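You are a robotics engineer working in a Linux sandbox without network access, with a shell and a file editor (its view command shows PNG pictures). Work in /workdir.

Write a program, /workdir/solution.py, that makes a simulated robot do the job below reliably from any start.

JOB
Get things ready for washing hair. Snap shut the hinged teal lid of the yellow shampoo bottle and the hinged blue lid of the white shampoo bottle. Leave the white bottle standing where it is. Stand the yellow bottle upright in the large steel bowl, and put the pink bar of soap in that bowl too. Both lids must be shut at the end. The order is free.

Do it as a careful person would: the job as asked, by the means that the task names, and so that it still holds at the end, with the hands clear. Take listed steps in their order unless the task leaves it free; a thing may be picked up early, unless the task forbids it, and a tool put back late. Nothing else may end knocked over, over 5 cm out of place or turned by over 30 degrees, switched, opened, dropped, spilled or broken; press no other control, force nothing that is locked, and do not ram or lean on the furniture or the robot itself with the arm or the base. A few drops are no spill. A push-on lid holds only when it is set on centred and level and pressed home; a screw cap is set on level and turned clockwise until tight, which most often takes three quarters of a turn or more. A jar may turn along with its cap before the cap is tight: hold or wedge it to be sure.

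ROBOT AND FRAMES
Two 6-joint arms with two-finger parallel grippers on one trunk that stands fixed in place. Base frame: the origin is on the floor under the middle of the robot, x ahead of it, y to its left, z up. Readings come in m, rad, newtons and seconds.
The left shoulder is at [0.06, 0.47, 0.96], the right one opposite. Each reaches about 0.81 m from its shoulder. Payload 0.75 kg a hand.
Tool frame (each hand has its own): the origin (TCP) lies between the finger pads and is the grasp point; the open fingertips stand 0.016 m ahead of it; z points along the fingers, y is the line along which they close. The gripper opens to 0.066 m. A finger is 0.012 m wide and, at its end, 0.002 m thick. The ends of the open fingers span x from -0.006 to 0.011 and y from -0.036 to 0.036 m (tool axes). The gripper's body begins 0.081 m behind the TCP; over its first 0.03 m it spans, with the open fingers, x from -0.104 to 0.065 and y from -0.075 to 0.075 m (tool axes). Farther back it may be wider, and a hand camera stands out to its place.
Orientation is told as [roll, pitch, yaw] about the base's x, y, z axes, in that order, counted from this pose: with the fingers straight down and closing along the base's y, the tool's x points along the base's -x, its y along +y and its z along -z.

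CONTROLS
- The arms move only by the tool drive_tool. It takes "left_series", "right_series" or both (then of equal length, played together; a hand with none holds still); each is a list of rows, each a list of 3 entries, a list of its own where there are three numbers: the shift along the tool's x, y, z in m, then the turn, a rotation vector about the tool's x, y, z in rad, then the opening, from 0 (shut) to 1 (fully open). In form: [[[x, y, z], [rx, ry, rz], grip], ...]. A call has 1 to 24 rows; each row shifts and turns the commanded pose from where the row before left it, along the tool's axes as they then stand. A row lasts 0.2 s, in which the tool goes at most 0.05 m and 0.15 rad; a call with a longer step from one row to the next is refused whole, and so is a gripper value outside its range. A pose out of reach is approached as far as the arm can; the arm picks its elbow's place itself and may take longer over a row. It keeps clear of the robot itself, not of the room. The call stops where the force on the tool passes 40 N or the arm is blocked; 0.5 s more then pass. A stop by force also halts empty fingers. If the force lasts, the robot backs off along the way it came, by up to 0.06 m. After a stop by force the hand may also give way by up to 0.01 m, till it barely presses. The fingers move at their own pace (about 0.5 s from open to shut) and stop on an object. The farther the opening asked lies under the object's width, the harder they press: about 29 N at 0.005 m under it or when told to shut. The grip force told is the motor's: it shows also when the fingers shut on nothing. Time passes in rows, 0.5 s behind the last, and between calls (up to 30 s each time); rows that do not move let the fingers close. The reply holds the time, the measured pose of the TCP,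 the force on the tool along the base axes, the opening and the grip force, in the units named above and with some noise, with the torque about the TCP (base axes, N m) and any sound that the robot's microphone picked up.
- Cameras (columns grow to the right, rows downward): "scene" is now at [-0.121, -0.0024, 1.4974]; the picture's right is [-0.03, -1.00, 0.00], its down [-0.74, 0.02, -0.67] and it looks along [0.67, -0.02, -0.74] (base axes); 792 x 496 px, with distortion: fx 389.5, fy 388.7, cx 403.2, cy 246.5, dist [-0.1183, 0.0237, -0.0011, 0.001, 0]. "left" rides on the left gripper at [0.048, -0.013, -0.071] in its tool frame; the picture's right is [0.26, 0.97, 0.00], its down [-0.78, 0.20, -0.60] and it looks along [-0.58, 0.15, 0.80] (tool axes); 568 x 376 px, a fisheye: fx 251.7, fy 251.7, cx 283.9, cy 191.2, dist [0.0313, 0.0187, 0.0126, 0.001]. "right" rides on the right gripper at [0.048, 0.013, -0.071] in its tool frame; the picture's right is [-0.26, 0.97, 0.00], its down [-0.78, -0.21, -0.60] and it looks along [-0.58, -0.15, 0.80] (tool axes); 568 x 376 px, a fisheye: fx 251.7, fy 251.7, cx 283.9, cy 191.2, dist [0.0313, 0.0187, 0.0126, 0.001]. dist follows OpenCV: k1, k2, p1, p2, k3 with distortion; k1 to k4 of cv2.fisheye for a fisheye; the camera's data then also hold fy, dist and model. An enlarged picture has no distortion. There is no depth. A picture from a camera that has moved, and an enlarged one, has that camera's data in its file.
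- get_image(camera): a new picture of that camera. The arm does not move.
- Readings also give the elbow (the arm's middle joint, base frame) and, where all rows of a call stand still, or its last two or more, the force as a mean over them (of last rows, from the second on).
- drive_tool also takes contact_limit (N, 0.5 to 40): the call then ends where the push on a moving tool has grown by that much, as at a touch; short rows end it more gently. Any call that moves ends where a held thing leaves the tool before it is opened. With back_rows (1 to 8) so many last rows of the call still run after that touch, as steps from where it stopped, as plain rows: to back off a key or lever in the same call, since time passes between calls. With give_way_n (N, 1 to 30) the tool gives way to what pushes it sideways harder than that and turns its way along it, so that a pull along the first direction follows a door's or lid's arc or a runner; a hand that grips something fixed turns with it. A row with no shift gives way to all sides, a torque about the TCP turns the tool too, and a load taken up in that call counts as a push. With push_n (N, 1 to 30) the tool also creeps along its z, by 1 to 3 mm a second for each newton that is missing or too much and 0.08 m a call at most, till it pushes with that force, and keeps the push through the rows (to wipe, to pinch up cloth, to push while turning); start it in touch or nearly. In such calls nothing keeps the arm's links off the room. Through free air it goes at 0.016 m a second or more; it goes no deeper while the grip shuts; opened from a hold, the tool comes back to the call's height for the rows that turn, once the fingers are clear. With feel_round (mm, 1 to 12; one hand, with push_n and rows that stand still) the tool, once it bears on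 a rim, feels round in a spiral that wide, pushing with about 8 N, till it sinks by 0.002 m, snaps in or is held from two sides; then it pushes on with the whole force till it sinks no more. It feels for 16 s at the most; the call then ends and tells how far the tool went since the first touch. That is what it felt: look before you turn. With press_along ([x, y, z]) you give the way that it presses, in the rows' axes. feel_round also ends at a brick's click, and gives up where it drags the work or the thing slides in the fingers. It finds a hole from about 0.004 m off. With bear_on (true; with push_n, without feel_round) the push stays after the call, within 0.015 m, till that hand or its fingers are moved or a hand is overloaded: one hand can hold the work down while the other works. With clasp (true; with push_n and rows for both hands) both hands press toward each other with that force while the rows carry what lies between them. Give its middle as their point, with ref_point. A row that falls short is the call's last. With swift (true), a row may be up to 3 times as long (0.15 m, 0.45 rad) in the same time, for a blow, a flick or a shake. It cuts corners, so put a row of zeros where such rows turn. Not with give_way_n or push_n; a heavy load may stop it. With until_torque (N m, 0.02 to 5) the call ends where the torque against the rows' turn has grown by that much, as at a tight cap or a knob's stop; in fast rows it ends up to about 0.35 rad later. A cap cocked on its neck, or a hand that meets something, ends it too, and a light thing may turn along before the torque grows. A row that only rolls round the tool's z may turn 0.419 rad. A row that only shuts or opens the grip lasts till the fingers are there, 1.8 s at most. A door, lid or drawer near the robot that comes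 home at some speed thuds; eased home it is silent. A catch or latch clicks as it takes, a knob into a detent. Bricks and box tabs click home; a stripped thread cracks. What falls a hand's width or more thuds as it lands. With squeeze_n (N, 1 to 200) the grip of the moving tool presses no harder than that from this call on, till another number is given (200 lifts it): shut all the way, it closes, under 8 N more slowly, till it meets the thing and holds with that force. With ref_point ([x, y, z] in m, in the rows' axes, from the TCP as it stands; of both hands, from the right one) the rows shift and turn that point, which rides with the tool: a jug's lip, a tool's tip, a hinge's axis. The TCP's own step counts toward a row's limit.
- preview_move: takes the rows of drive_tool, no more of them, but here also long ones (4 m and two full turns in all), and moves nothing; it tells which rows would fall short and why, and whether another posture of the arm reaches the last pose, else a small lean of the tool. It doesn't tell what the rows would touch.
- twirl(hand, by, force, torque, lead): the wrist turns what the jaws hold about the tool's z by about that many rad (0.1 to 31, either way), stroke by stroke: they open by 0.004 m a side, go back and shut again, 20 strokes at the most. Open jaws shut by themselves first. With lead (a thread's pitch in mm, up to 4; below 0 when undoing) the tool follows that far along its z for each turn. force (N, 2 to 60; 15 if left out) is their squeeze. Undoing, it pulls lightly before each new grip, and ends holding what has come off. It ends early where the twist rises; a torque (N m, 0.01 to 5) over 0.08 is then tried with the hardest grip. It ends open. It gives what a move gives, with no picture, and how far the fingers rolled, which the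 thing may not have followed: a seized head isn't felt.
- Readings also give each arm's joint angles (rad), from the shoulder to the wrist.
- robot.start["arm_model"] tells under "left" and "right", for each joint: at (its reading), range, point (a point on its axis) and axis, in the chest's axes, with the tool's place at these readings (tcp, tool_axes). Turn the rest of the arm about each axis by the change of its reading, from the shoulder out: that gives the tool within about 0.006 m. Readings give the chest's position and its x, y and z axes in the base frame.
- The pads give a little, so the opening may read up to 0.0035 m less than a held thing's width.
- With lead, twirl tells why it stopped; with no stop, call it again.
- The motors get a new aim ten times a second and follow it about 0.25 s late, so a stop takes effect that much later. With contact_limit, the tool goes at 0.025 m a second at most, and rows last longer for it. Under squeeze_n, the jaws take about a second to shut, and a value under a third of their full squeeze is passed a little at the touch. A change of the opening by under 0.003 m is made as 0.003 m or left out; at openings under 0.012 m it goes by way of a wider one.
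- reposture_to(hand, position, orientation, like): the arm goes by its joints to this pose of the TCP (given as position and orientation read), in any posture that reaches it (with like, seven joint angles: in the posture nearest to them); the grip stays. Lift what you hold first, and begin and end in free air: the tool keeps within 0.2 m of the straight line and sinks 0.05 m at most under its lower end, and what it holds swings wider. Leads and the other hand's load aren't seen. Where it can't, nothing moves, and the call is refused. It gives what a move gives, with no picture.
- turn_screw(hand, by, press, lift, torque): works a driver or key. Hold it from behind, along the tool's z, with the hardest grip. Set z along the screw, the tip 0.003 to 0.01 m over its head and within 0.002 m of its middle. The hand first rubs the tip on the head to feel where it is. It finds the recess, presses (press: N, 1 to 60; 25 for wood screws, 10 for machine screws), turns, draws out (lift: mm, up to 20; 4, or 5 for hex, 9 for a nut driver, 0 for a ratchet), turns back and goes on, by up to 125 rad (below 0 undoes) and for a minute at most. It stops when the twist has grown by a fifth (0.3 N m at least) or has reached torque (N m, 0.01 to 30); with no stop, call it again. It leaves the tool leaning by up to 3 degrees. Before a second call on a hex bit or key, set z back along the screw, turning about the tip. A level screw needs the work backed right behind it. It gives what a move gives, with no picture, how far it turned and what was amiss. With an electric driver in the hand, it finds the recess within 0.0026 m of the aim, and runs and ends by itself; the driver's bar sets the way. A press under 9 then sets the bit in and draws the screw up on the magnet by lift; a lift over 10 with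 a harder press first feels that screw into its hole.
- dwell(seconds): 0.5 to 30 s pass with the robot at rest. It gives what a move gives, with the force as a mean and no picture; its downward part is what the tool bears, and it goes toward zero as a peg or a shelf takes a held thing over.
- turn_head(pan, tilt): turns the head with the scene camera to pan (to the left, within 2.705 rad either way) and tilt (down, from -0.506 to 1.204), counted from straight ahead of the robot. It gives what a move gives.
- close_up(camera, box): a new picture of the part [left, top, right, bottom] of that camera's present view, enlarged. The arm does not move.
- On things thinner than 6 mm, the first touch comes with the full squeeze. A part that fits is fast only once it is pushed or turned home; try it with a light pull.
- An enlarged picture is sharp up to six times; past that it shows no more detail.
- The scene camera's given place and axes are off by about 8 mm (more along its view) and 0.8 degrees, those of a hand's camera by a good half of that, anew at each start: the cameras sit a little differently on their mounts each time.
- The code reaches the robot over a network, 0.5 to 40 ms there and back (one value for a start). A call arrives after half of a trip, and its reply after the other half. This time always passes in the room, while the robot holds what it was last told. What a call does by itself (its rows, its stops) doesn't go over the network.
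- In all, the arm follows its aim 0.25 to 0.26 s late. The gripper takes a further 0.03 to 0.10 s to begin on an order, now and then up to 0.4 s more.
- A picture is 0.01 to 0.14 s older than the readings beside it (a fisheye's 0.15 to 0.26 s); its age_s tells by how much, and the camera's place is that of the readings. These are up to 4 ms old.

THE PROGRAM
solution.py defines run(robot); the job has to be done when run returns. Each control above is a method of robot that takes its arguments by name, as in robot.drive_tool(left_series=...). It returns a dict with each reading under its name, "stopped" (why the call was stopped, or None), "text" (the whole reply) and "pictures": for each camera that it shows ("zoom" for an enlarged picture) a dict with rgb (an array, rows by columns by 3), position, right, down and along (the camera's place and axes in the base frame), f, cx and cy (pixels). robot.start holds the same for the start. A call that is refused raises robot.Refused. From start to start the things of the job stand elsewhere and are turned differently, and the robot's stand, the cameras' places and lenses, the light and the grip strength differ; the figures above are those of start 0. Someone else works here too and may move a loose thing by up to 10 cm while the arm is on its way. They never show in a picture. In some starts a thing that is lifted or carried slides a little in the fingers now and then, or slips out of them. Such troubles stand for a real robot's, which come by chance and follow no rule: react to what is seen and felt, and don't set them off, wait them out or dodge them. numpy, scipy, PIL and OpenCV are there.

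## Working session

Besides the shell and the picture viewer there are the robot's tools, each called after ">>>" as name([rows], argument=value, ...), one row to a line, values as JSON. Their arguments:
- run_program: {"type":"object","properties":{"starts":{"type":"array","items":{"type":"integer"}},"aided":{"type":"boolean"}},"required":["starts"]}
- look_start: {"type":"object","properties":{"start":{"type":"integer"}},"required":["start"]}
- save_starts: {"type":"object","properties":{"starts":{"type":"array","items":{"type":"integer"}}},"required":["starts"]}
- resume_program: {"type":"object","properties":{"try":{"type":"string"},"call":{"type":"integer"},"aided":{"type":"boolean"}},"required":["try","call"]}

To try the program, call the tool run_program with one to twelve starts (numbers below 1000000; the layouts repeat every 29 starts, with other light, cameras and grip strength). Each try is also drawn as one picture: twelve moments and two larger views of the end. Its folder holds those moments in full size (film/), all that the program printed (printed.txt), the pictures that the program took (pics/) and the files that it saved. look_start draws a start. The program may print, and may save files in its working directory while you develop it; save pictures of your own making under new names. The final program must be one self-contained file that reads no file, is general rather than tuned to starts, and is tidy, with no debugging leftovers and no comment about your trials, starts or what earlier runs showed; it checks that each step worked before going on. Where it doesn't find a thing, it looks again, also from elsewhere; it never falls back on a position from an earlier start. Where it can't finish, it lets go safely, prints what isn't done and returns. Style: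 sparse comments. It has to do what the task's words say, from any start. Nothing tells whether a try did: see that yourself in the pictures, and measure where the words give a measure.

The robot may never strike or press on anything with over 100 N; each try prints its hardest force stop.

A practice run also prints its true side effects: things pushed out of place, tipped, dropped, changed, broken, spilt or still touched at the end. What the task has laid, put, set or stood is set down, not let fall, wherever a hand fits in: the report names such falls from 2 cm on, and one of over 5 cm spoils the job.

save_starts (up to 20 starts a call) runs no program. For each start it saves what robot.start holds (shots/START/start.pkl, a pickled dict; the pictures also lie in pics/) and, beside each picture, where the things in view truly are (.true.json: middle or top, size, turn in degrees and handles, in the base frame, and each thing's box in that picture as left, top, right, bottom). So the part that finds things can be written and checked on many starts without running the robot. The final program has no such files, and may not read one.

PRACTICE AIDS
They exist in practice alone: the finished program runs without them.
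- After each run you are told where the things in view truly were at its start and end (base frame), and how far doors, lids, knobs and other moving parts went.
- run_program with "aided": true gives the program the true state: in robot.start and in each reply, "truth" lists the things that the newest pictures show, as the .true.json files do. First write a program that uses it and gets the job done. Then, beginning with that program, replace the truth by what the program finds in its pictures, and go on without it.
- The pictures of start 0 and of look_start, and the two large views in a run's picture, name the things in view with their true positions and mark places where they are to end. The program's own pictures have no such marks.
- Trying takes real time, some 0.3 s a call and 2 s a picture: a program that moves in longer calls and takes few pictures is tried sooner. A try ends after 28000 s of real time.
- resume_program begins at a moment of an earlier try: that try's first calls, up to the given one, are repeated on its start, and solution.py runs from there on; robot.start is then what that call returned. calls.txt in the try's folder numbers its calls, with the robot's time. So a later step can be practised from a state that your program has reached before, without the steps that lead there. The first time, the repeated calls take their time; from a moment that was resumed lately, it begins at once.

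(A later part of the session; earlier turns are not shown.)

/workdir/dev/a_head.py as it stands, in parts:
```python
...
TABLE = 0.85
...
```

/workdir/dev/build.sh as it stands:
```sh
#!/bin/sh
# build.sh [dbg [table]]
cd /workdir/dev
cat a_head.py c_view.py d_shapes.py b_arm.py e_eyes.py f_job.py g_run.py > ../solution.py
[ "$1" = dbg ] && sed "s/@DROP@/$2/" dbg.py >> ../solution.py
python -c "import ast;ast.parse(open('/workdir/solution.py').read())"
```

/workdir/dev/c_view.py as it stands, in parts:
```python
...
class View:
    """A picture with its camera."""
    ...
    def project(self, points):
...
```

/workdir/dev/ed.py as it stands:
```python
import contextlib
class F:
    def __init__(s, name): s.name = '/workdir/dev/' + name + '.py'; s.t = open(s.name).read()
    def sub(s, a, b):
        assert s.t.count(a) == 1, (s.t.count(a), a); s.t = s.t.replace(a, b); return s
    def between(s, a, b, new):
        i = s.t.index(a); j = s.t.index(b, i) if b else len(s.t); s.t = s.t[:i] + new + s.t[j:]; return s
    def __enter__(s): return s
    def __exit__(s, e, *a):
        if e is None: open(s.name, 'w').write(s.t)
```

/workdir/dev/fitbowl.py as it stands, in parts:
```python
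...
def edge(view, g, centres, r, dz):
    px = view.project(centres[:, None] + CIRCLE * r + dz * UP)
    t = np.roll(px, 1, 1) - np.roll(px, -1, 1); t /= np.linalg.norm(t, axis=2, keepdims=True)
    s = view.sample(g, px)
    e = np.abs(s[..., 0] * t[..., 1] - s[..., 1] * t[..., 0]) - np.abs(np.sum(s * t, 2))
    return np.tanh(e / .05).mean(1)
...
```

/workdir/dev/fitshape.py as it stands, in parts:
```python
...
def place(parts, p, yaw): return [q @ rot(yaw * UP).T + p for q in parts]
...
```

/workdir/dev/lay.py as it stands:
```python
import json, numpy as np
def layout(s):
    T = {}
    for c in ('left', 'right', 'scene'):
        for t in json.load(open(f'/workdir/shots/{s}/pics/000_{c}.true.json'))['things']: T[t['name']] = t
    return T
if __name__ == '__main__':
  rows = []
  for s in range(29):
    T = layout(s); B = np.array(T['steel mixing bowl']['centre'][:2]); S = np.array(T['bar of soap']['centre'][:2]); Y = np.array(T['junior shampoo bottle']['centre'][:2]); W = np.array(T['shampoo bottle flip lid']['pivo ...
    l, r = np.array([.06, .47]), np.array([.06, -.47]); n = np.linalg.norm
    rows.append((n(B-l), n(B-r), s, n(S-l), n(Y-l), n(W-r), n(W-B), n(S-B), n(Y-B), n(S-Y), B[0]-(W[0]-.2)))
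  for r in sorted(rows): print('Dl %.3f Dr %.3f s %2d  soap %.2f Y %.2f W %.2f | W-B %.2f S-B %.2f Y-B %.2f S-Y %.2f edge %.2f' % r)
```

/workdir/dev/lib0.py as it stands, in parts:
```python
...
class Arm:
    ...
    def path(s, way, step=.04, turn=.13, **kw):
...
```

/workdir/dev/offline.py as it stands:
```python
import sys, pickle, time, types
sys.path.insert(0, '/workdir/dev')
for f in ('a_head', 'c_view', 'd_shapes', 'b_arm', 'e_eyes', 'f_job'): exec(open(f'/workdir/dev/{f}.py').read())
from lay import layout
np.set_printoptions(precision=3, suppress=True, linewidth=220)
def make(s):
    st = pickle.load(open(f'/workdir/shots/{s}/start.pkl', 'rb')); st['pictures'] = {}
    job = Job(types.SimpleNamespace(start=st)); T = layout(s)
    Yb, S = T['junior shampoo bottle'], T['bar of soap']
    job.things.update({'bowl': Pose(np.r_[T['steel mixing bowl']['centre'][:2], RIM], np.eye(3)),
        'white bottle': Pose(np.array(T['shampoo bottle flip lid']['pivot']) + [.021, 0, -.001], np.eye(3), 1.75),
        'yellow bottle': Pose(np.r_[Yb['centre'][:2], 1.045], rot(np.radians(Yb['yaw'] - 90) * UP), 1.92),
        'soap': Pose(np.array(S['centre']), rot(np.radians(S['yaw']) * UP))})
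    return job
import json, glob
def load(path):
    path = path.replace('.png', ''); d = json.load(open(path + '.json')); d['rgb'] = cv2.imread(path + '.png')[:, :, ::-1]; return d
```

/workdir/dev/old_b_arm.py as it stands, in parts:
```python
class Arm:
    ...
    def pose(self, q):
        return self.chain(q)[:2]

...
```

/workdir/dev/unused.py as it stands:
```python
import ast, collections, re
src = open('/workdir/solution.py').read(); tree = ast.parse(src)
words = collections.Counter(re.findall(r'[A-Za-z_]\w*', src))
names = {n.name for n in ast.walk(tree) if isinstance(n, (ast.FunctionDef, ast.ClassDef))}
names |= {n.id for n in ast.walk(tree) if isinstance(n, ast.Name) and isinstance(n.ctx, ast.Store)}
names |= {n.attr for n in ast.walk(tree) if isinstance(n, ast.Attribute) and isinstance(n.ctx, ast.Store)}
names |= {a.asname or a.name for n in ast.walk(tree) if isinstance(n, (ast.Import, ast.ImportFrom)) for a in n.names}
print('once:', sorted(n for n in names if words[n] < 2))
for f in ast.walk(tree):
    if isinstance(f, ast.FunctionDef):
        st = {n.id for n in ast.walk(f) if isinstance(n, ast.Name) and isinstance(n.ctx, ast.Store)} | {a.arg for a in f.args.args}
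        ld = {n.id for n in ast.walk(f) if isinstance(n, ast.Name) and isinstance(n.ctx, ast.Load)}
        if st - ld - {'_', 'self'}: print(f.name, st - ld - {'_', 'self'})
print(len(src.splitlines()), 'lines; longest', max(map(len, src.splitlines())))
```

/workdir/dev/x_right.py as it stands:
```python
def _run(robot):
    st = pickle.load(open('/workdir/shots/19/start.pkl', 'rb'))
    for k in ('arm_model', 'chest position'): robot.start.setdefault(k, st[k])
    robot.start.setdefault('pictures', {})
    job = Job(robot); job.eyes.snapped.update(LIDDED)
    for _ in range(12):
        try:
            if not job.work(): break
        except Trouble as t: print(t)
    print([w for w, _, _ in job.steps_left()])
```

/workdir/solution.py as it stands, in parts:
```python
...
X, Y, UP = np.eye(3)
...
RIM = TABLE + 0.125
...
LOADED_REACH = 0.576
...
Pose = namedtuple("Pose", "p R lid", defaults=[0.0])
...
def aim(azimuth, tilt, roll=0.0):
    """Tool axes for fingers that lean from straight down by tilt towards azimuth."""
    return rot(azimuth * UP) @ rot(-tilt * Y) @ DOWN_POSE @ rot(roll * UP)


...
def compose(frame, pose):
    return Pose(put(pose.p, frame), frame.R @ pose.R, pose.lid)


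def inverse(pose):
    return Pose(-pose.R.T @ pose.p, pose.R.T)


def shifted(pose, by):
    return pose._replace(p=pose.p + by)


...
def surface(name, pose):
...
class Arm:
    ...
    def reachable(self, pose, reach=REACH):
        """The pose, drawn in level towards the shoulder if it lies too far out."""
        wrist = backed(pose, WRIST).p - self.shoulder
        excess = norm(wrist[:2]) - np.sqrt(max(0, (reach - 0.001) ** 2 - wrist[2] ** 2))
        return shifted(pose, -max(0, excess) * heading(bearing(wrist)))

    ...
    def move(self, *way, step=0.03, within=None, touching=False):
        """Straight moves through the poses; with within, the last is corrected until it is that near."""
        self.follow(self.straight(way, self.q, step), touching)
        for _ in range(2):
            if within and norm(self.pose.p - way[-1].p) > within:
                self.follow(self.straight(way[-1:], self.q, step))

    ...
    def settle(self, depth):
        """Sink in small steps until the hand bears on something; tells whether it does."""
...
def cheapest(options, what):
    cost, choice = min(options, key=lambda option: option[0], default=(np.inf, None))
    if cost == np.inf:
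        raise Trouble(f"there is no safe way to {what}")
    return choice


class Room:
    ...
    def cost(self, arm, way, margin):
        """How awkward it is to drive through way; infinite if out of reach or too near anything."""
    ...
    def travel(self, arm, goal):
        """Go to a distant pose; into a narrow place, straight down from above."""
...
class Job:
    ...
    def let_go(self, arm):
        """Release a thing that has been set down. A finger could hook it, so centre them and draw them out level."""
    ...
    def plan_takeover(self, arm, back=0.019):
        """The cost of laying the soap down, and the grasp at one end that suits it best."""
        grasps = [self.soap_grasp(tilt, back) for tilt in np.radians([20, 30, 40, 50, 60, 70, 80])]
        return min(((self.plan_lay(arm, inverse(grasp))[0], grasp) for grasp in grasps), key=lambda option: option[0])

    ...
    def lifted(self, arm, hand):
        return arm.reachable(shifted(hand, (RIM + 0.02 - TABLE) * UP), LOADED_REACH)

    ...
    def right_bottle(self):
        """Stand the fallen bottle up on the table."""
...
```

View /workdir/runs/040_start164/film.png

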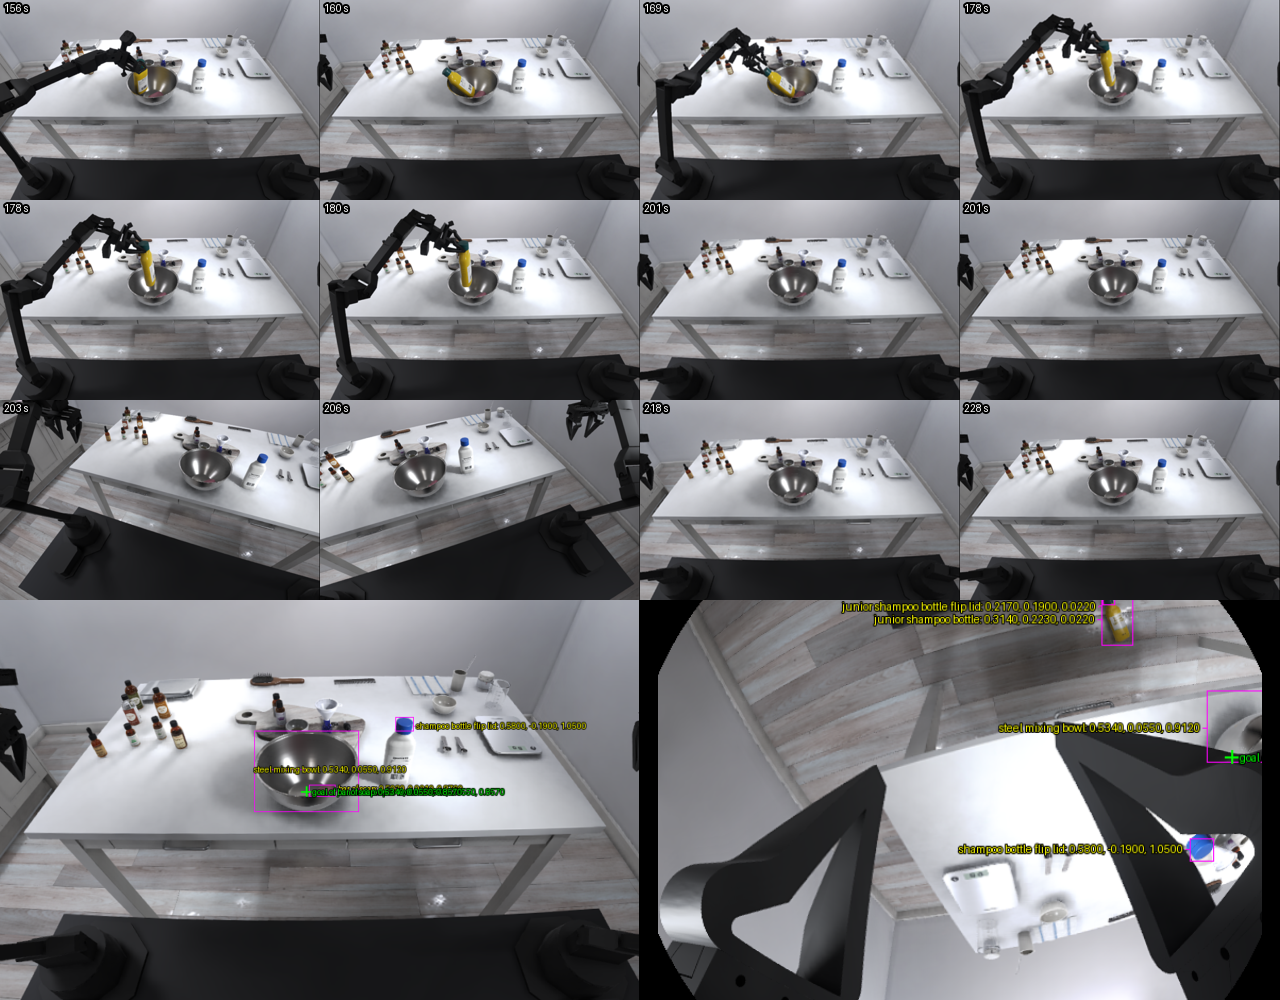

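```bash
cd /workdir/dev; cat > t_edge.py <<'EOF'
from offline import *
for s in range(29):
    st = pickle.load(open(f'/workdir/shots/{s}/start.pkl', 'rb')); v = View(st['pictures']['scene']); T = layout(s)
    g = v.rgb.mean(2); out = []
    for y in (-0.45, -0.4, 0.4):
        xs = np.arange(0.2, 0.55, 0.002); uv = v.project(np.c_[xs, np.full(len(xs), y), np.full(len(xs), TABLE)]).round().astype(int)
        b = g[uv[:, 1].clip(0, 495), uv[:, 0].clip(0, 791)]; top = np.median(b[-30:]); k = len(b) - 30
        while k > 0 and b[k] > .85 * top: k -= 1
        out.append(xs[k])
    w = T['shampoo bottle']['centre']; b = T['steel mixing bowl']['centre']
    print(s, np.round(out, 2), 'white', w[:2], 'bowl', b[:2], 'soap', T['bar of soap']['centre'][:2], 'yellow', T['junior shampoo bottle']['centre'][:2])
EOF
python t_edge.py; python - <<'EOF'
import sys; sys.path.insert(0,'/workdir/dev')
from lay import layout
import numpy as np
T=layout(19); w=T['shampoo bottle']['centre']
print([(k[:14], *np.round(np.array(t['centre'][:2])-w[:2],2).tolist()) for k,t in T.items() if 'centre' in t and t['centre'][0]<w[0]+.2 and t['centre'][2]>.85])
EOF
```

```text
0 [0.38 0.38 0.38] white [0.58, -0.24] bowl [0.521, -0.005] soap [0.481, 0.228] yellow [0.516, 0.323]Traceback (most recent call last):
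  File "/workdir/dev/t_edge.py", line 10, in <module>
    w = T['shampoo bottle']['centre']; b = T['steel mixing bowl']['centre']
        ~^^^^^^^^^^^^^^^^^^
KeyError: 'shampoo bottle'
Traceback (most recent call last):
  File "<stdin>", line 4, in <module>
KeyError: 'shampoo bottle'
```

```bash
cd /workdir/dev; sed -i "s/w = T\['shampoo bottle'\]\['centre'\]/w = np.round(np.array(T['shampoo bottle flip lid']['pivot']) + [.021,0,0], 2)/" t_edge.py; python t_edge.py; python - <<'EOF'
import sys; sys.path.insert(0,'/workdir/dev')
from lay import layout
import numpy as np
seen={}
for s in range(29):
    T=layout(s); w=np.array(T['shampoo bottle flip lid']['pivot'])+[.021,0,0]
    for k,t in T.items():
        if 'centre' in t and t['centre'][2]>.85 and not any(n in k for n in ('shampoo','soap','steel mixing')): seen.setdefault(k,set()).add(tuple(np.round(np.array(t['centre'][:2])-w[:2],2).tolist()))
print([(k[:16],sorted(v)[0],len(v)) for k,v in seen.items() if sorted(v)[0][0]<.2])
EOF
```

```text
0 [0.38 0.38 0.38] white [ 0.58 -0.24] bowl [0.521, -0.005] soap [0.481, 0.228] yellow [0.516, 0.323]
1 [0.4 0.4 0.4] white [ 0.58 -0.29] bowl [0.517, -0.073] soap [0.463, 0.258] yellow [0.55, 0.191]
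2 [0.3  0.3  0.32] white [ 0.48 -0.29] bowl [0.422, -0.066] soap [0.358, 0.247] yellow [0.527, 0.245]
3 [0.39 0.39 0.39] white [ 0.58 -0.24] bowl [0.504, -0.04] soap [0.488, 0.311] yellow [0.607, 0.341]
4 [0.41 0.41 0.41] white [ 0.58 -0.29] bowl [0.535, -0.093] soap [0.443, 0.101] yellow [0.62, 0.213]
5 [0.49 0.47 0.28] white [ 0.43 -0.44] bowl [0.374, -0.197] soap [0.286, 0.067] yellow [0.498, 0.106]
6 [0.39 0.39 0.39] white [ 0.58 -0.24] bowl [0.53, -0.009] soap [0.442, 0.216] yellow [0.561, 0.304]
7 [0.36 0.36 0.46] white [ 0.53 -0.19] bowl [0.494, 0.036] soap [0.394, 0.326] yellow [0.525, 0.322]
8 [0.33 0.33 0.46] white [ 0.53 -0.19] bowl [0.52, 0.05] soap [0.425, 0.391] yellow [0.608, 0.267]
9 [0.41 0.41 0.42] white [ 0.58 -0.24] bowl [0.522, -0.029] soap [0.478, 0.181] yellow [0.629, 0.32]
10 [0.36 0.36 0.36] white [ 0.53 -0.29] bowl [0.474, -0.059] soap [0.435, 0.21] yellow [0.549, 0.223]
11 [0.31 0.31 0.33] white [ 0.48 -0.29] bowl [0.465, -0.07] soap [0.355, 0.167] yellow [0.515, 0.312]
12 [0.36 0.36 0.37] white [ 0.53 -0.24] bowl [0.456, -0.056] soap [0.525, 0.178] yellow [0.519, 0.324]
13 [0.4 0.4 0.4] white [ 0.58 -0.29] bowl [0.511, -0.101] soap [0.463, 0.213] yellow [0.577, 0.287]
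14 [0.36 0.36 0.36] white [ 0.53 -0.24] bowl [0.52, 0.0] soap [0.531, 0.23] yellow [0.557, 0.375]
15 [0.36 0.36 0.35] white [ 0.53 -0.24] bowl [0.52, 0.0] soap [0.434, 0.206] yellow [0.575, 0.189]
16 [0.31 0.31 0.32] white [ 0.48 -0.29] bowl [0.42, -0.079] soap [0.349, 0.168] yellow [0.548, 0.286]
17 [0.41 0.41 0.41] white [ 0.58 -0.19] bowl [0.534, 0.034] soap [0.454, 0.273] yellow [0.573, 0.228]
18 [0.42 0.42 0.43] white [ 0.63 -0.24] bowl [0.602, -0.018] soap [0.487, 0.325] yellow [0.634, 0.277]
19 [0.39 0.39 0.38] white [ 0.58 -0.19] bowl [0.536, 0.058] soap [0.433, 0.309] yellow [0.529, 0.285]
20 [0.24 0.24 0.34] white [ 0.43 -0.34] bowl [0.357, -0.122] soap [0.334, 0.144] yellow [0.402, 0.265]
21 [0.39 0.39 0.41] white [ 0.58 -0.29] bowl [0.57, -0.05] soap [0.449, 0.125] yellow [0.613, 0.22]
22 [0.44 0.44 0.45] white [ 0.63 -0.34] bowl [0.561, -0.099] soap [0.49, 0.145] yellow [0.568, 0.26]
23 [0.36 0.36 0.35] white [ 0.53 -0.24] bowl [0.472, -0.011] soap [0.385, 0.291] yellow [0.505, 0.225]
24 [0.33 0.33 0.33] white [ 0.53 -0.24] bowl [0.504, -0.022] soap [0.447, 0.203] yellow [0.422, 0.316]
25 [0.41 0.42 0.42] white [ 0.58 -0.29] bowl [0.54, -0.048] soap [0.503, 0.225] yellow [0.646, 0.291]
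26 [0.36 0.36 0.36] white [ 0.53 -0.24] bowl [0.476, 0.009] soap [0.466, 0.228] yellow [0.489, 0.331]
27 [0.4  0.4  0.39] white [ 0.58 -0.29] bowl [0.515, -0.057] soap [0.489, 0.254] yellow [0.622, 0.276]
28 [0.41 0.41 0.4 ] white [ 0.58 -0.29] bowl [0.555, -0.069] soap [0.565, 0.174] yellow [0.611, 0.288]
[('left bulb wall o', (0.16, 0.95), 1), ('right bulb wall ', (0.16, 0.96), 1), ('funnel', (0.18, 0.19), 1), ('dropper', (0.16, 0.96), 1), ('cobalt dropper b', (0.18, 0.19), 1), ('hair oil bottle', (0.16, 0.96), 1)]
```

```bash
cd /workdir/dev; cat > /tmp/e.py <<'EOF'
from ed import F
with F('f_job') as f:
    f.between('    def plan_table_spot(self, arm):', '    def right_bottle(self):', '')
    f.sub('''    # The soap

''', '''    def lifted(self, arm, hand):
        return arm.reachable(shifted(hand, (RIM + 0.02 - TABLE) * UP), LOADED_REACH)

    def plan_table_spot(self, arm, R):
        """Where the hand, turned so, can set its load down; abreast of the bowl, it is well within the table's edge."""
        room, bowl, options = self.room(), self.things["bowl"], []
        load = surface(arm.holds, compose(Pose(np.zeros(3), R), arm.held))
        for ahead, aside in product((-0.03, 0.01, 0.05), np.arange(0.2, 0.51, 0.05)):
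            hand = Pose(np.r_[bowl.p[:2] + [ahead, arm.sign * aside], TABLE - load[:, 2].min()], R)
            if room.tree.query(load + hand.p)[0].min() > 0.04:
                options.append((room.cost(arm, [self.lifted(arm, hand), hand], 0.02) + aside, hand))
        return cheapest(options, f"set the {arm.holds} down")

    # The soap

''')
    f.sub('''    def lifted(self, arm, hand):
        return arm.reachable(shifted(hand, (RIM + 0.02 - TABLE) * UP), LOADED_REACH)

    def plan_bottle''', '''    def plan_bottle''')
    f.sub('        taker.taken_at = Pose(np.array([0.38, 0.42 * taker.sign, TABLE + 0.025]), aim(0, 0.4))\n', '        taker.taken_at = None\n')
    f.sub('arm.taken_at = self.plan_table_spot(arm)', 'arm.taken_at = self.plan_table_spot(arm, arm.pose.R)')
    f.between('''        with suppress(Trouble):
            self.room().travel(arm, self.lifted(arm, arm.taken_at))''', '        self.let_go(arm)\n\n    def work', '''        place = arm.taken_at or self.plan_table_spot(arm, aim(0, 0.4))
        with suppress(Trouble):
            self.room().travel(arm, self.lifted(arm, place))
            arm.move(shifted(place, 0.015 * UP), step=0.012)
        arm.settle(arm.pose.p[2] - place.p[2] + 0.025)
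''')
EOF
PYTHONPATH=. python /tmp/e.py; ./build.sh dbg; cat x_right.py >> ../solution.py
cat > t_spot.py <<'EOF'
from offline import *
for s in (1, 4, 5, 13, 18, 21, 22, 25, 28):
    job = make(s); del job.things['soap']; a = job.right
    a.holds, a.held = 'soap', inverse(job.plan_takeover(a)[1])
    print(s, job.plan_table_spot(a, aim(0, .4)).p, end='; ')
EOF
python t_spot.py
```

```text
1 [ 0.527 -0.423  0.872]; 4 [ 0.505 -0.393  0.872]; 5 [ 0.344 -0.547  0.872]; 13 [ 0.481 -0.401  0.872]; 18 [ 0.572 -0.368  0.907]; 21 [ 0.62  -0.45   0.877]; 22 [ 0.531 -0.449  0.872]; 25 [ 0.51  -0.398  0.872]; 28 [ 0.525 -0.419  0.872]; 
```

>>> resume_program(try="034_start164", call=120, aided=true)

```text
start 164: the program ran to its end; ended at 250 s after 75 calls; force stops 0; side effects: none; picture: runs/041_start164/film.png
truly, at the start (base frame, m): shampoo bottle flip lid middle [0.552, -0.19, 1.066], turned to 100.0 degrees (shut 0.0, open 150.0); junior shampoo bottle flip lid middle [0.501, 0.271, 1.064], turned to 110.0 degrees (shut 0.0, open 150.0); junior shampoo bottle middle [0.529, 0.285, 0.947], turned 116.0 degrees; steel mixing bowl middle [0.536, 0.058, 0.912], turned -177.0 degrees; bar of soap middle [0.433, 0.309, 0.865], turned 114.0 degrees
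truly, at the end (base frame, m): shampoo bottle flip lid middle [0.58, -0.19, 1.05], turned to -0.0 degrees (shut 0.0, open 150.0); junior shampoo bottle flip lid middle [0.557, 0.067, 1.054], turned to -0.0 degrees (shut 0.0, open 150.0); junior shampoo bottle middle [0.556, 0.067, 0.951], turned 123.0 degrees; steel mixing bowl middle [0.534, 0.055, 0.912], turned -178.0 degrees; bar of soap middle [0.51, 0.04, 0.869], turned 122.0 degrees
truly, parts that move: shampoo bottle flip lid turns from 0 (shut) to 150 (open) degrees: 100 at the start, -0 to 100 on the way, -0 at the end; junior shampoo bottle flip lid turns from 0 (shut) to 150 (open) degrees: 110 at the start, -0 to 110 on the way, -0 at the end; left table drawer slides from 0 (shut) to 320 (open) mm: 0 at the start, 0 to 0 on the way, 0 at the end; right bulb wall of the blue bottle slides from 0 (shut) to 4 (open) mm: -0 at the start, -0 to -0 on the way, -0 at the end; left bulb wall of the blue bottle slides from 0 (shut) to 4 (open) mm: -0 at the start, -0 to -0 on the way, -0 at the end
[]
```

```bash
cd /workdir/dev; ./build.sh dbg; python unused.py
```

```text
once: ['__getattr__', '_sway', '_way']
1515 lines; longest 406
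```

>>> run_program(starts=[164,173,126,175,176,177,178,179,180,181,202,201], aided=true)

```text
start 164: the program ran to its end; ended at 161 s after 126 calls; force stops 0; side effects: none; picture: runs/042_start164/film.png
truly, at the start (base frame, m): shampoo bottle flip lid middle [0.552, -0.19, 1.066], turned to 100.0 degrees (shut 0.0, open 150.0); junior shampoo bottle flip lid middle [0.501, 0.271, 1.064], turned to 110.0 degrees (shut 0.0, open 150.0); junior shampoo bottle middle [0.529, 0.285, 0.947], turned 116.0 degrees; steel mixing bowl middle [0.536, 0.058, 0.912], turned -177.0 degrees; bar of soap middle [0.433, 0.309, 0.865], turned 114.0 degrees
truly, at the end (base frame, m): shampoo bottle flip lid middle [0.58, -0.19, 1.05], turned to -0.0 degrees (shut 0.0, open 150.0); junior shampoo bottle flip lid middle [0.554, 0.072, 1.054], turned to 0.0 degrees (shut 0.0, open 150.0); junior shampoo bottle middle [0.554, 0.072, 0.951], turned 130.0 degrees; steel mixing bowl middle [0.536, 0.058, 0.912], turned -177.0 degrees; bar of soap middle [0.513, 0.04, 0.869], turned 129.0 degrees
truly, parts that move: shampoo bottle flip lid turns from 0 (shut) to 150 (open) degrees: 100 at the start, -0 to 100 on the way, -0 at the end; junior shampoo bottle flip lid turns from 0 (shut) to 150 (open) degrees: 110 at the start, -0 to 110 on the way, 0 at the end; right table drawer slides from 0 (shut) to 320 (open) mm: 0 at the start, 0 to 0 on the way, 0 at the end; left bulb wall of the blue bottle slides from 0 (shut) to 4 (open) mm: -0 at the start, -0 to -0 on the way, -0 at the end; left table drawer slides from 0 (shut) to 320 (open) mm: 0 at the start, 0 to 0 on the way, 0 at the end; right bulb wall of the blue bottle slides from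 0 (shut) to 4 (open) mm: -0 at the start, -0 to -0 on the way, -0 at the end
Done.

start 173: the program ran to its end; ended at 225 s after 171 calls; force stops 0; side effects: none; picture: runs/042_start173/film.png
truly, at the start (base frame, m): shampoo bottle flip lid middle [0.552, -0.29, 1.066], turned to 100.0 degrees (shut 0.0, open 150.0); junior shampoo bottle flip lid middle [0.581, 0.299, 1.064], turned to 110.0 degrees (shut 0.0, open 150.0); junior shampoo bottle middle [0.611, 0.288, 0.947], turned 70.0 degrees; steel mixing bowl middle [0.555, -0.069, 0.912], turned 177.0 degrees; bar of soap middle [0.565, 0.174, 0.865], turned -141.0 degrees; shampoo bottle middle [0.58, -0.29, 0.947], turned 90.0 degrees
truly, at the end (base frame, m): shampoo bottle flip lid middle [0.581, -0.29, 1.05], turned to -0.0 degrees (shut 0.0, open 150.0); junior shampoo bottle flip lid middle [0.54, -0.051, 1.054], turned to -0.0 degrees (shut 0.0, open 150.0); junior shampoo bottle middle [0.54, -0.051, 0.951], turned 24.0 degrees; steel mixing bowl middle [0.555, -0.069, 0.912], turned 177.0 degrees; bar of soap middle [0.574, -0.092, 0.869], turned 40.0 degrees
truly, parts that move: shampoo bottle flip lid turns from 0 (shut) to 150 (open) degrees: 100 at the start, -0 to 100 on the way, -0 at the end; junior shampoo bottle flip lid turns from 0 (shut) to 150 (open) degrees: 110 at the start, -0 to 110 on the way, -0 at the end; right table drawer slides from 0 (shut) to 320 (open) mm: 0 at the start, 0 to 0 on the way, 0 at the end; left bulb wall of the blue bottle slides from 0 (shut) to 4 (open) mm: -0 at the start, -0 to -0 on the way, -0 at the end; right bulb wall of the blue bottle slides from 0 (shut) to 4 (open) mm: -0 at the start, -0 to -0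 on the way, -0 at the end; left table drawer slides from 0 (shut) to 320 (open) mm: 0 at the start, 0 to 0 on the way, 0 at the end; left bulb wall of the serum bottle slides from 0 (shut) to 4 (open) mm: -0 at the start, -0 to -0 on the way, -0 at the end; right bulb wall of the serum bottle slides from 0 (shut) to 4 (open) mm: -0 at the start, -0 to -0 on the way, -0 at the end
Trouble: the soap is not where it was
Trouble: the yellow bottle slid down in the fingers
Done.

start 126: the program ran to its end; ended at 273 s after 207 calls; force stops 0; side effects: none; picture: runs/042_start126/film.png
truly, at the start (base frame, m): shampoo bottle flip lid middle [0.502, -0.29, 1.066], turned to 100.0 degrees (shut 0.0, open 150.0); junior shampoo bottle flip lid middle [0.519, 0.214, 1.064], turned to 110.0 degrees (shut 0.0, open 150.0); junior shampoo bottle middle [0.549, 0.223, 0.947], turned 106.0 degrees; steel mixing bowl middle [0.474, -0.059, 0.912], turned 79.0 degrees; bar of soap middle [0.435, 0.21, 0.865], turned 139.0 degrees; shampoo bottle middle [0.53, -0.29, 0.947], turned 90.0 degrees
truly, at the end (base frame, m): shampoo bottle flip lid middle [0.53, -0.29, 1.05], turned to -0.0 degrees (shut 0.0, open 150.0); junior shampoo bottle flip lid middle [0.456, -0.073, 1.054], turned to -0.0 degrees (shut 0.0, open 150.0); junior shampoo bottle middle [0.455, -0.073, 0.951], turned 121.0 degrees; steel mixing bowl middle [0.474, -0.059, 0.912], turned 79.0 degrees; bar of soap middle [0.501, -0.049, 0.869], turned 113.0 degrees
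truly, parts that move: shampoo bottle flip lid turns from 0 (shut) to 150 (open) degrees: 100 at the start, -0 to 100 on the way, -0 at the end; junior shampoo bottle flip lid turns from 0 (shut) to 150 (open) degrees: 110 at the start, -0 to 110 on the way, -0 at the end; right table drawer slides from 0 (shut) to 320 (open) mm: 0 at the start, 0 to 0 on the way, 0 at the end; left bulb wall of the blue bottle slides from 0 (shut) to 4 (open) mm: -0 at the start, -0 to -0 on the way, -0 at the end; right bulb wall of the blue bottle slides from 0 (shut) to 4 (open) mm: -0 at the start, -0 to -0 on the way, -0 at the end; left table drawer slides from 0 (shut) to 320 (open) mm: 0 at the start, 0 to 0 on the way, 0 at the end; left bulb wall of the serum bottle slides from 0 (shut) to 4 (open) mm: -0 at the start, -0 to -0 on the way, -0 at the end; right bulb wall of the serum bottle slides from 0 (shut) to 4 (open) mm: -0 at the start, -0 to -0 on the way, -0 at the end
Trouble: the left arm did not get there: stopped in row 6 (left hand): the held thing left the tool; the commanded pose is now the measured one
Trouble: the left arm did not get there: stopped in row 14 (left hand): the held thing left the tool; the commanded pose is now the measured one
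Trouble: the left arm did not get there: stopped in row 18 (left hand): the held thing left the tool; the commanded pose is now the measured one
Done.

start 175: the program ran to its end; ended at 189 s after 145 calls; force stops 0; side effects: none; picture: runs/042_start175/film.png
truly, at the start (base frame, m): shampoo bottle flip lid middle [0.552, -0.29, 1.066], turned to 100.0 degrees (shut 0.0, open 150.0); junior shampoo bottle flip lid middle [0.519, 0.195, 1.064], turned to 110.0 degrees (shut 0.0, open 150.0); junior shampoo bottle middle [0.55, 0.191, 0.947], turned 82.0 degrees; steel mixing bowl middle [0.517, -0.073, 0.912], turned -100.0 degrees; bar of soap middle [0.463, 0.258, 0.865], turned -57.0 degrees; shampoo bottle middle [0.58, -0.29, 0.947], turned 90.0 degrees
truly, at the end (base frame, m): shampoo bottle flip lid middle [0.58, -0.29, 1.05], turned to -0.0 degrees (shut 0.0, open 150.0); junior shampoo bottle flip lid middle [0.501, -0.056, 1.054], turned to -0.0 degrees (shut 0.0, open 150.0); junior shampoo bottle middle [0.501, -0.056, 0.951], turned 66.0 degrees; steel mixing bowl middle [0.517, -0.073, 0.912], turned -100.0 degrees; bar of soap middle [0.544, -0.086, 0.869], turned -115.0 degrees
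truly, parts that move: shampoo bottle flip lid turns from 0 (shut) to 150 (open) degrees: 100 at the start, -0 to 100 on the way, -0 at the end; junior shampoo bottle flip lid turns from 0 (shut) to 150 (open) degrees: 110 at the start, -0 to 110 on the way, -0 at the end; right table drawer slides from 0 (shut) to 320 (open) mm: 0 at the start, 0 to 0 on the way, 0 at the end; right bulb wall of the blue bottle slides from 0 (shut) to 4 (open) mm: -0 at the start, -0 to -0 on the way, -0 at the end; left bulb wall of the blue bottle slides from 0 (shut) to 4 (open) mm: -0 at the start, -0 to -0 on the way, -0 at the end; left table drawer slides from 0 (shut) to 320 (open) mm: 0 at the start, 0 to 0 on the way, 0 at the end
Done.

start 176: the program ran to its end; ended at 181 s after 145 calls; force stops 0; side effects: none; picture: runs/042_start176/film.png
truly, at the start (base frame, m): shampoo bottle flip lid middle [0.452, -0.29, 1.066], turned to 100.0 degrees (shut 0.0, open 150.0); junior shampoo bottle flip lid middle [0.558, 0.253, 1.064], turned to 110.0 degrees (shut 0.0, open 150.0); junior shampoo bottle middle [0.527, 0.245, 0.947], turned -76.0 degrees; steel mixing bowl middle [0.422, -0.066, 0.912], turned 176.0 degrees; bar of soap middle [0.358, 0.247, 0.865], turned -94.0 degrees; shampoo bottle middle [0.48, -0.29, 0.947], turned 90.0 degrees; bottle cap middle [0.675, 0.39, 0.94], turned -72.0 degrees; left bulb wall of the serum bottle middle [0.641, 0.663, 0.948], slid to -0.0 (shut 0.0, open 0.004); right bulb wall of the serum bottle middle [0.639, 0.667, 0.948], slid to -0.0 (shut 0.0, open 0.004)
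truly, at the end (base frame, m): shampoo bottle flip lid middle [0.48, -0.29, 1.05], turned to -0.0 degrees (shut 0.0, open 150.0); junior shampoo bottle flip lid middle [0.4, -0.076, 1.054], turned to -0.0 degrees (shut 0.0, open 150.0); junior shampoo bottle middle [0.401, -0.076, 0.951], turned -64.0 degrees; steel mixing bowl middle [0.422, -0.066, 0.912], turned 176.0 degrees; bar of soap middle [0.449, -0.056, 0.869], turned -70.0 degrees; shampoo bottle middle [0.48, -0.29, 0.947], turned 90.0 degrees
truly, parts that move: shampoo bottle flip lid turns from 0 (shut) to 150 (open) degrees: 100 at the start, -0 to 100 on the way, -0 at the end; junior shampoo bottle flip lid turns from 0 (shut) to 150 (open) degrees: 110 at the start, -0 to 110 on the way, -0 at the end; left bulb wall of the serum bottle slides from 0 (shut) to 4 (open) mm: -0 at the start, -0 to -0 on the way, -0 at the end; right bulb wall of the serum bottle slides from 0 (shut) to 4 (open) mm: -0 at the start, -0 to -0 on the way, -0 at the end; right table drawer slides from 0 (shut) to 320 (open) mm: 0 at the start, 0 to 0 on the way, 0 at the end; left bulb wall of the blue bottle slides from 0 (shut) to 4 (open) mm: -0 at the start, -0 to -0 on the way, -0 at the end; right bulb wall of the blue bottle slides from 0 (shut) to 4 (open) mm: -0 at the start, -0 to -0 on the way, -0 at the end; left table drawer slides from 0 (shut) to 320 (open) mm: 0 at the start, 0 to 0 on the way, 0 at the end
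Trouble: the soap is not where it was
Done.

start 177: the program ran to its end; ended at 159 s after 124 calls; force stops 0; side effects: none; picture: runs/042_start177/film.png
truly, at the start (base frame, m): shampoo bottle flip lid middle [0.552, -0.24, 1.066], turned to 100.0 degrees (shut 0.0, open 150.0); junior shampoo bottle flip lid middle [0.576, 0.337, 1.064], turned to 110.0 degrees (shut 0.0, open 150.0); junior shampoo bottle middle [0.607, 0.341, 0.947], turned 98.0 degrees; steel mixing bowl middle [0.504, -0.04, 0.912], turned -82.0 degrees; bar of soap middle [0.488, 0.311, 0.865], turned -22.0 degrees; shampoo bottle middle [0.58, -0.24, 0.947], turned 90.0 degrees
truly, at the end (base frame, m): shampoo bottle flip lid middle [0.58, -0.24, 1.05], turned to -0.0 degrees (shut 0.0, open 150.0); junior shampoo bottle flip lid middle [0.539, -0.012, 1.054], turned to -0.0 degrees (shut 0.0, open 150.0); junior shampoo bottle middle [0.539, -0.012, 0.951], turned 117.0 degrees; steel mixing bowl middle [0.512, -0.031, 0.912], turned -82.0 degrees; bar of soap middle [0.501, -0.049, 0.869], turned -54.0 degrees
truly, parts that move: shampoo bottle flip lid turns from 0 (shut) to 150 (open) degrees: 100 at the start, -0 to 100 on the way, -0 at the end; junior shampoo bottle flip lid turns from 0 (shut) to 150 (open) degrees: 110 at the start, -0 to 110 on the way, -0 at the end; right table drawer slides from 0 (shut) to 320 (open) mm: 0 at the start, 0 to 0 on the way, 0 at the end; left bulb wall of the blue bottle slides from 0 (shut) to 4 (open) mm: -0 at the start, -0 to -0 on the way, -0 at the end; right bulb wall of the blue bottle slides from 0 (shut) to 4 (open) mm: -0 at the start, -0 to -0 on the way, -0 at the end; left table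 drawer slides from 0 (shut) to 320 (open) mm: 0 at the start, 0 to 0 on the way, 0 at the end; left bulb wall of the serum bottle slides from 0 (shut) to 4 (open) mm: -0 at the start, -0 to -0 on the way, -0 at the end; right bulb wall of the serum bottle slides from 0 (shut) to 4 (open) mm: -0 at the start, -0 to -0 on the way, -0 at the end
Done.

start 178: the program ran to its end; ended at 184 s after 143 calls; force stops 0; side effects: none; picture: runs/042_start178/film.png
truly, at the start (base frame, m): shampoo bottle flip lid middle [0.552, -0.29, 1.066], turned to 100.0 degrees (shut 0.0, open 150.0); junior shampoo bottle flip lid middle [0.632, 0.242, 1.064], turned to 110.0 degrees (shut 0.0, open 150.0); junior shampoo bottle middle [0.62, 0.213, 0.947], turned -22.0 degrees; steel mixing bowl middle [0.535, -0.093, 0.912], turned 90.0 degrees; bar of soap middle [0.443, 0.101, 0.865], turned -104.0 degrees
truly, at the end (base frame, m): shampoo bottle flip lid middle [0.58, -0.29, 1.05], turned to -0.0 degrees (shut 0.0, open 150.0); junior shampoo bottle flip lid middle [0.538, -0.082, 1.056], turned to -0.0 degrees (shut 0.0, open 150.0); junior shampoo bottle middle [0.523, -0.075, 0.954], turned 10.0 degrees; steel mixing bowl middle [0.536, -0.093, 0.912], turned 91.0 degrees; bar of soap middle [0.563, -0.106, 0.869], turned -118.0 degrees
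truly, parts that move: shampoo bottle flip lid turns from 0 (shut) to 150 (open) degrees: 100 at the start, -0 to 100 on the way, -0 at the end; junior shampoo bottle flip lid turns from 0 (shut) to 150 (open) degrees: 110 at the start, -0 to 110 on the way, -0 at the end; right table drawer slides from 0 (shut) to 320 (open) mm: 0 at the start, 0 to 0 on the way, 0 at the end; left bulb wall of the blue bottle slides from 0 (shut) to 4 (open) mm: -0 at the start, -0 to -0 on the way, -0 at the end; right bulb wall of the blue bottle slides from 0 (shut) to 4 (open) mm: -0 at the start, -0 to -0 on the way, -0 at the end; left table drawer slides from 0 (shut) to 320 (open) mm: 0 at the start, 0 to 0 on the way, 0 at the end; left bulb wall of the serum bottle slides from 0 (shut) to 4 (open) mm: -0 at the start, -0 to -0 on the way, -0 at the end
Done.

start 179: the program ran to its end; ended at 221 s after 167 calls; force stops 0; side effects: none; picture: runs/042_start179/film.png
truly, at the start (base frame, m): shampoo bottle flip lid middle [0.402, -0.44, 1.066], turned to 100.0 degrees (shut 0.0, open 150.0); junior shampoo bottle flip lid middle [0.528, 0.115, 1.064], turned to 110.0 degrees (shut 0.0, open 150.0); junior shampoo bottle middle [0.498, 0.106, 0.947], turned -73.0 degrees; steel mixing bowl middle [0.374, -0.197, 0.912], turned -106.0 degrees; bar of soap middle [0.286, 0.067, 0.865], turned -48.0 degrees; shampoo bottle middle [0.43, -0.44, 0.947], turned 90.0 degrees; right bulb wall of the serum bottle middle [0.589, 0.517, 0.948], slid to -0.0 (shut 0.0, open 0.004); left bulb wall of the serum bottle middle [0.591, 0.512, 0.948], slid to -0.0 (shut 0.0, open 0.004); funnel middle [0.614, -0.254, 0.963], turned -100.0 degrees; dropper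 middle [0.59, 0.515, 0.898], turned -70.0 degrees; hair oil bottle middle [0.59, 0.515, 0.889], turned -70.0 degrees; bottle cap middle [0.645, 0.415, 0.925], turned -65.0 degrees; cobalt dropper bottle middle [0.615, -0.249, 0.907], turned -90.0 degrees
truly, at the end (base frame, m): shampoo bottle flip lid middle [0.43, -0.44, 1.05], turned to -0.0 degrees (shut 0.0, open 150.0); junior shampoo bottle flip lid middle [0.361, -0.178, 1.054], turned to -0.0 degrees (shut 0.0, open 150.0); junior shampoo bottle middle [0.361, -0.178, 0.951], turned -138.0 degrees; steel mixing bowl middle [0.374, -0.197, 0.912], turned -106.0 degrees; bar of soap middle [0.396, -0.215, 0.869], turned -134.0 degrees; shampoo bottle middle [0.43, -0.44, 0.947], turned 90.0 degrees; right bulb wall of the serum bottle middle [0.589, 0.517, 0.948], slid to -0.0 (shut 0.0, open 0.004); left bulb wall of the serum bottle middle [0.591, 0.512, 0.948], slid to -0.0 (shut 0.0, open 0.004); dropper middle [0.59, 0.515, 0.898], turned -70.0 degrees
truly, parts that move: shampoo bottle flip lid turns from 0 (shut) to 150 (open) degrees: 100 at the start, -0 to 100 on the way, -0 at the end; junior shampoo bottle flip lid turns from 0 (shut) to 150 (open) degrees: 110 at the start, 0 to 110 on the way, -0 at the end; right bulb wall of the serum bottle slides from 0 (shut) to 4 (open) mm: -0 at the start, -0 to -0 on the way, -0 at the end; left bulb wall of the serum bottle slides from 0 (shut) to 4 (open) mm: -0 at the start, -0 to -0 on the way, -0 at the end; right bulb wall of the blue bottle slides from 0 (shut) to 4 (open) mm: -0 at the start, -0 to -0 on the way, -0 at the end; right table drawer slides from 0 (shut) to 320 (open) mm: 0 at the start, 0 to 0 on the way, 0 at the end; left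 bulb wall of the blue bottle slides from 0 (shut) to 4 (open) mm: -0 at the start, -0 to -0 on the way, -0 at the end; left table drawer slides from 0 (shut) to 320 (open) mm: 0 at the start, 0 to 0 on the way, 0 at the end
Trouble: the soap is not where it was
Done.

start 180: the program ran to its end; ended at 170 s after 142 calls; force stops 1, the hardest at 40 N; side effects: none; picture: runs/042_start180/film.png
truly, at the start (base frame, m): shampoo bottle flip lid middle [0.552, -0.24, 1.066], turned to 100.0 degrees (shut 0.0, open 150.0); junior shampoo bottle flip lid middle [0.579, 0.33, 1.064], turned to 110.0 degrees (shut 0.0, open 150.0); junior shampoo bottle middle [0.561, 0.304, 0.947], turned -35.0 degrees; steel mixing bowl middle [0.53, -0.009, 0.912], turned -3.0 degrees; bar of soap middle [0.442, 0.216, 0.865], turned -52.0 degrees; shampoo bottle middle [0.58, -0.24, 0.947], turned 90.0 degrees
truly, at the end (base frame, m): shampoo bottle flip lid middle [0.58, -0.24, 1.05], turned to -0.0 degrees (shut 0.0, open 150.0); junior shampoo bottle flip lid middle [0.557, 0.013, 1.054], turned to -0.0 degrees (shut 0.0, open 150.0); junior shampoo bottle middle [0.557, 0.013, 0.951], turned -44.0 degrees; steel mixing bowl middle [0.532, -0.01, 0.912], turned -3.0 degrees; bar of soap middle [0.53, -0.03, 0.869], turned -39.0 degrees
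truly, parts that move: shampoo bottle flip lid turns from 0 (shut) to 150 (open) degrees: 100 at the start, -0 to 100 on the way, -0 at the end; junior shampoo bottle flip lid turns from 0 (shut) to 150 (open) degrees: 110 at the start, -0 to 110 on the way, -0 at the end; right table drawer slides from 0 (shut) to 320 (open) mm: 0 at the start, 0 to 0 on the way, 0 at the end; right bulb wall of the blue bottle slides from 0 (shut) to 4 (open) mm: -0 at the start, -0 to -0 on the way, -0 at the end; left bulb wall of the blue bottle slides from 0 (shut) to 4 (open) mm: -0 at the start, -0 to -0 on the way, -0 at the end; left table drawer slides from 0 (shut) to 320 (open) mm: 0 at the start, 0 to 0 on the way, 0 at the end; left bulb wall of the serum bottle slides from 0 (shut) to 4 (open) mm: -0 at the start, -0 to -0 on the way, -0 at the end; right bulb wall of the serum bottle slides from 0 (shut) to 4 (open) mm: -0 at the start, -0 to -0 on the way, -0 at the end
Done.

start 181: the program ran to its end; ended at 172 s after 130 calls; force stops 0; side effects: none; picture: runs/042_start181/film.png
truly, at the start (base frame, m): shampoo bottle flip lid middle [0.502, -0.19, 1.066], turned to 100.0 degrees (shut 0.0, open 150.0); junior shampoo bottle flip lid middle [0.511, 0.35, 1.064], turned to 110.0 degrees (shut 0.0, open 150.0); junior shampoo bottle middle [0.525, 0.322, 0.947], turned 26.0 degrees; steel mixing bowl middle [0.494, 0.036, 0.912], turned 91.0 degrees; bar of soap middle [0.394, 0.326, 0.865], turned 16.0 degrees; shampoo bottle middle [0.53, -0.19, 0.947], turned 90.0 degrees
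truly, at the end (base frame, m): shampoo bottle flip lid middle [0.53, -0.19, 1.05], turned to -0.0 degrees (shut 0.0, open 150.0); junior shampoo bottle flip lid middle [0.479, 0.02, 1.054], turned to -0.0 degrees (shut 0.0, open 150.0); junior shampoo bottle middle [0.479, 0.02, 0.951], turned -45.0 degrees; steel mixing bowl middle [0.494, 0.036, 0.912], turned 91.0 degrees; bar of soap middle [0.513, 0.057, 0.869], turned -42.0 degrees
truly, parts that move: shampoo bottle flip lid turns from 0 (shut) to 150 (open) degrees: 100 at the start, -0 to 100 on the way, -0 at the end; junior shampoo bottle flip lid turns from 0 (shut) to 150 (open) degrees: 110 at the start, 0 to 110 on the way, -0 at the end; right table drawer slides from 0 (shut) to 320 (open) mm: 0 at the start, 0 to 0 on the way, 0 at the end; right bulb wall of the blue bottle slides from 0 (shut) to 4 (open) mm: -0 at the start, -0 to -0 on the way, -0 at the end; left bulb wall of the blue bottle slides from 0 (shut) to 4 (open) mm: -0 at the start, -0 to -0 on the way, -0 at the end; left table drawer slides from 0 (shut) to 320 (open) mm: 0 at the start, 0 to 0 on the way, 0 at the end
Done.

start 202: the program ran to its end; ended at 190 s after 143 calls; force stops 0; side effects: none; picture: runs/042_start202/film.png
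truly, at the start (base frame, m): shampoo bottle flip lid middle [0.552, -0.29, 1.066], turned to 100.0 degrees (shut 0.0, open 150.0); junior shampoo bottle flip lid middle [0.581, 0.299, 1.064], turned to 110.0 degrees (shut 0.0, open 150.0); junior shampoo bottle middle [0.611, 0.288, 0.947], turned 70.0 degrees; steel mixing bowl middle [0.555, -0.069, 0.912], turned 177.0 degrees; bar of soap middle [0.565, 0.174, 0.865], turned -141.0 degrees; shampoo bottle middle [0.58, -0.29, 0.947], turned 90.0 degrees
truly, at the end (base frame, m): shampoo bottle flip lid middle [0.58, -0.29, 1.05], turned to -0.0 degrees (shut 0.0, open 150.0); junior shampoo bottle flip lid middle [0.545, -0.048, 1.054], turned to -0.0 degrees (shut 0.0, open 150.0); junior shampoo bottle middle [0.545, -0.048, 0.951], turned 26.0 degrees; steel mixing bowl middle [0.557, -0.067, 0.912], turned 178.0 degrees; bar of soap middle [0.576, -0.09, 0.869], turned -140.0 degrees
truly, parts that move: shampoo bottle flip lid turns from 0 (shut) to 150 (open) degrees: 100 at the start, -0 to 100 on the way, -0 at the end; junior shampoo bottle flip lid turns from 0 (shut) to 150 (open) degrees: 110 at the start, -0 to 110 on the way, -0 at the end; right table drawer slides from 0 (shut) to 320 (open) mm: 0 at the start, 0 to 0 on the way, 0 at the end; left bulb wall of the blue bottle slides from 0 (shut) to 4 (open) mm: -0 at the start, -0 to -0 on the way, -0 at the end; right bulb wall of the blue bottle slides from 0 (shut) to 4 (open) mm: -0 at the start, -0 to -0 on the way, -0 at the end; left table drawer slides from 0 (shut) to 320 (open) mm: 0 at the start, 0 to 0 on the way, 0 at the end; left bulb wall of the serum bottle slides from 0 (shut) to 4 (open) mm: -0 at the start, -0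 to -0 on the way, -0 at the end; right bulb wall of the serum bottle slides from 0 (shut) to 4 (open) mm: -0 at the start, -0 to -0 on the way, -0 at the end
Done.

start 201: the program ran to its end; ended at 176 s after 141 calls; force stops 0; side effects: none; picture: runs/042_start201/film.png
truly, at the start (base frame, m): shampoo bottle flip lid middle [0.552, -0.29, 1.066], turned to 100.0 degrees (shut 0.0, open 150.0); junior shampoo bottle flip lid middle [0.598, 0.255, 1.064], turned to 110.0 degrees (shut 0.0, open 150.0); junior shampoo bottle middle [0.622, 0.276, 0.947], turned 132.0 degrees; steel mixing bowl middle [0.515, -0.057, 0.912], turned 88.0 degrees; bar of soap middle [0.489, 0.254, 0.865], turned -139.0 degrees; shampoo bottle middle [0.58, -0.29, 0.947], turned 90.0 degrees
truly, at the end (base frame, m): shampoo bottle flip lid middle [0.58, -0.29, 1.05], turned to -0.0 degrees (shut 0.0, open 150.0); junior shampoo bottle flip lid middle [0.543, -0.048, 1.054], turned to -0.0 degrees (shut 0.0, open 150.0); junior shampoo bottle middle [0.543, -0.048, 0.951], turned 131.0 degrees; steel mixing bowl middle [0.515, -0.057, 0.912], turned 88.0 degrees; bar of soap middle [0.502, -0.078, 0.869], turned 135.0 degrees
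truly, parts that move: shampoo bottle flip lid turns from 0 (shut) to 150 (open) degrees: 100 at the start, 0 to 100 on the way, -0 at the end; junior shampoo bottle flip lid turns from 0 (shut) to 150 (open) degrees: 110 at the start, 0 to 110 on the way, -0 at the end; right table drawer slides from 0 (shut) to 320 (open) mm: 0 at the start, 0 to 0 on the way, 0 at the end; left bulb wall of the blue bottle slides from 0 (shut) to 4 (open) mm: -0 at the start, -0 to -0 on the way, -0 at the end; right bulb wall of the blue bottle slides from 0 (shut) to 4 (open) mm: -0 at the start, -0 to -0 on the way, -0 at the end; left table drawer slides from 0 (shut) to 320 (open) mm: 0 at the start, 0 to 0 on the way, 0 at the end; left bulb wall of the serum bottle slides from 0 (shut) to 4 (open) mm: -0 at the start, -0 to -0 on the way, -0 at the end
Trouble: the soap is not where it was
Done.
```

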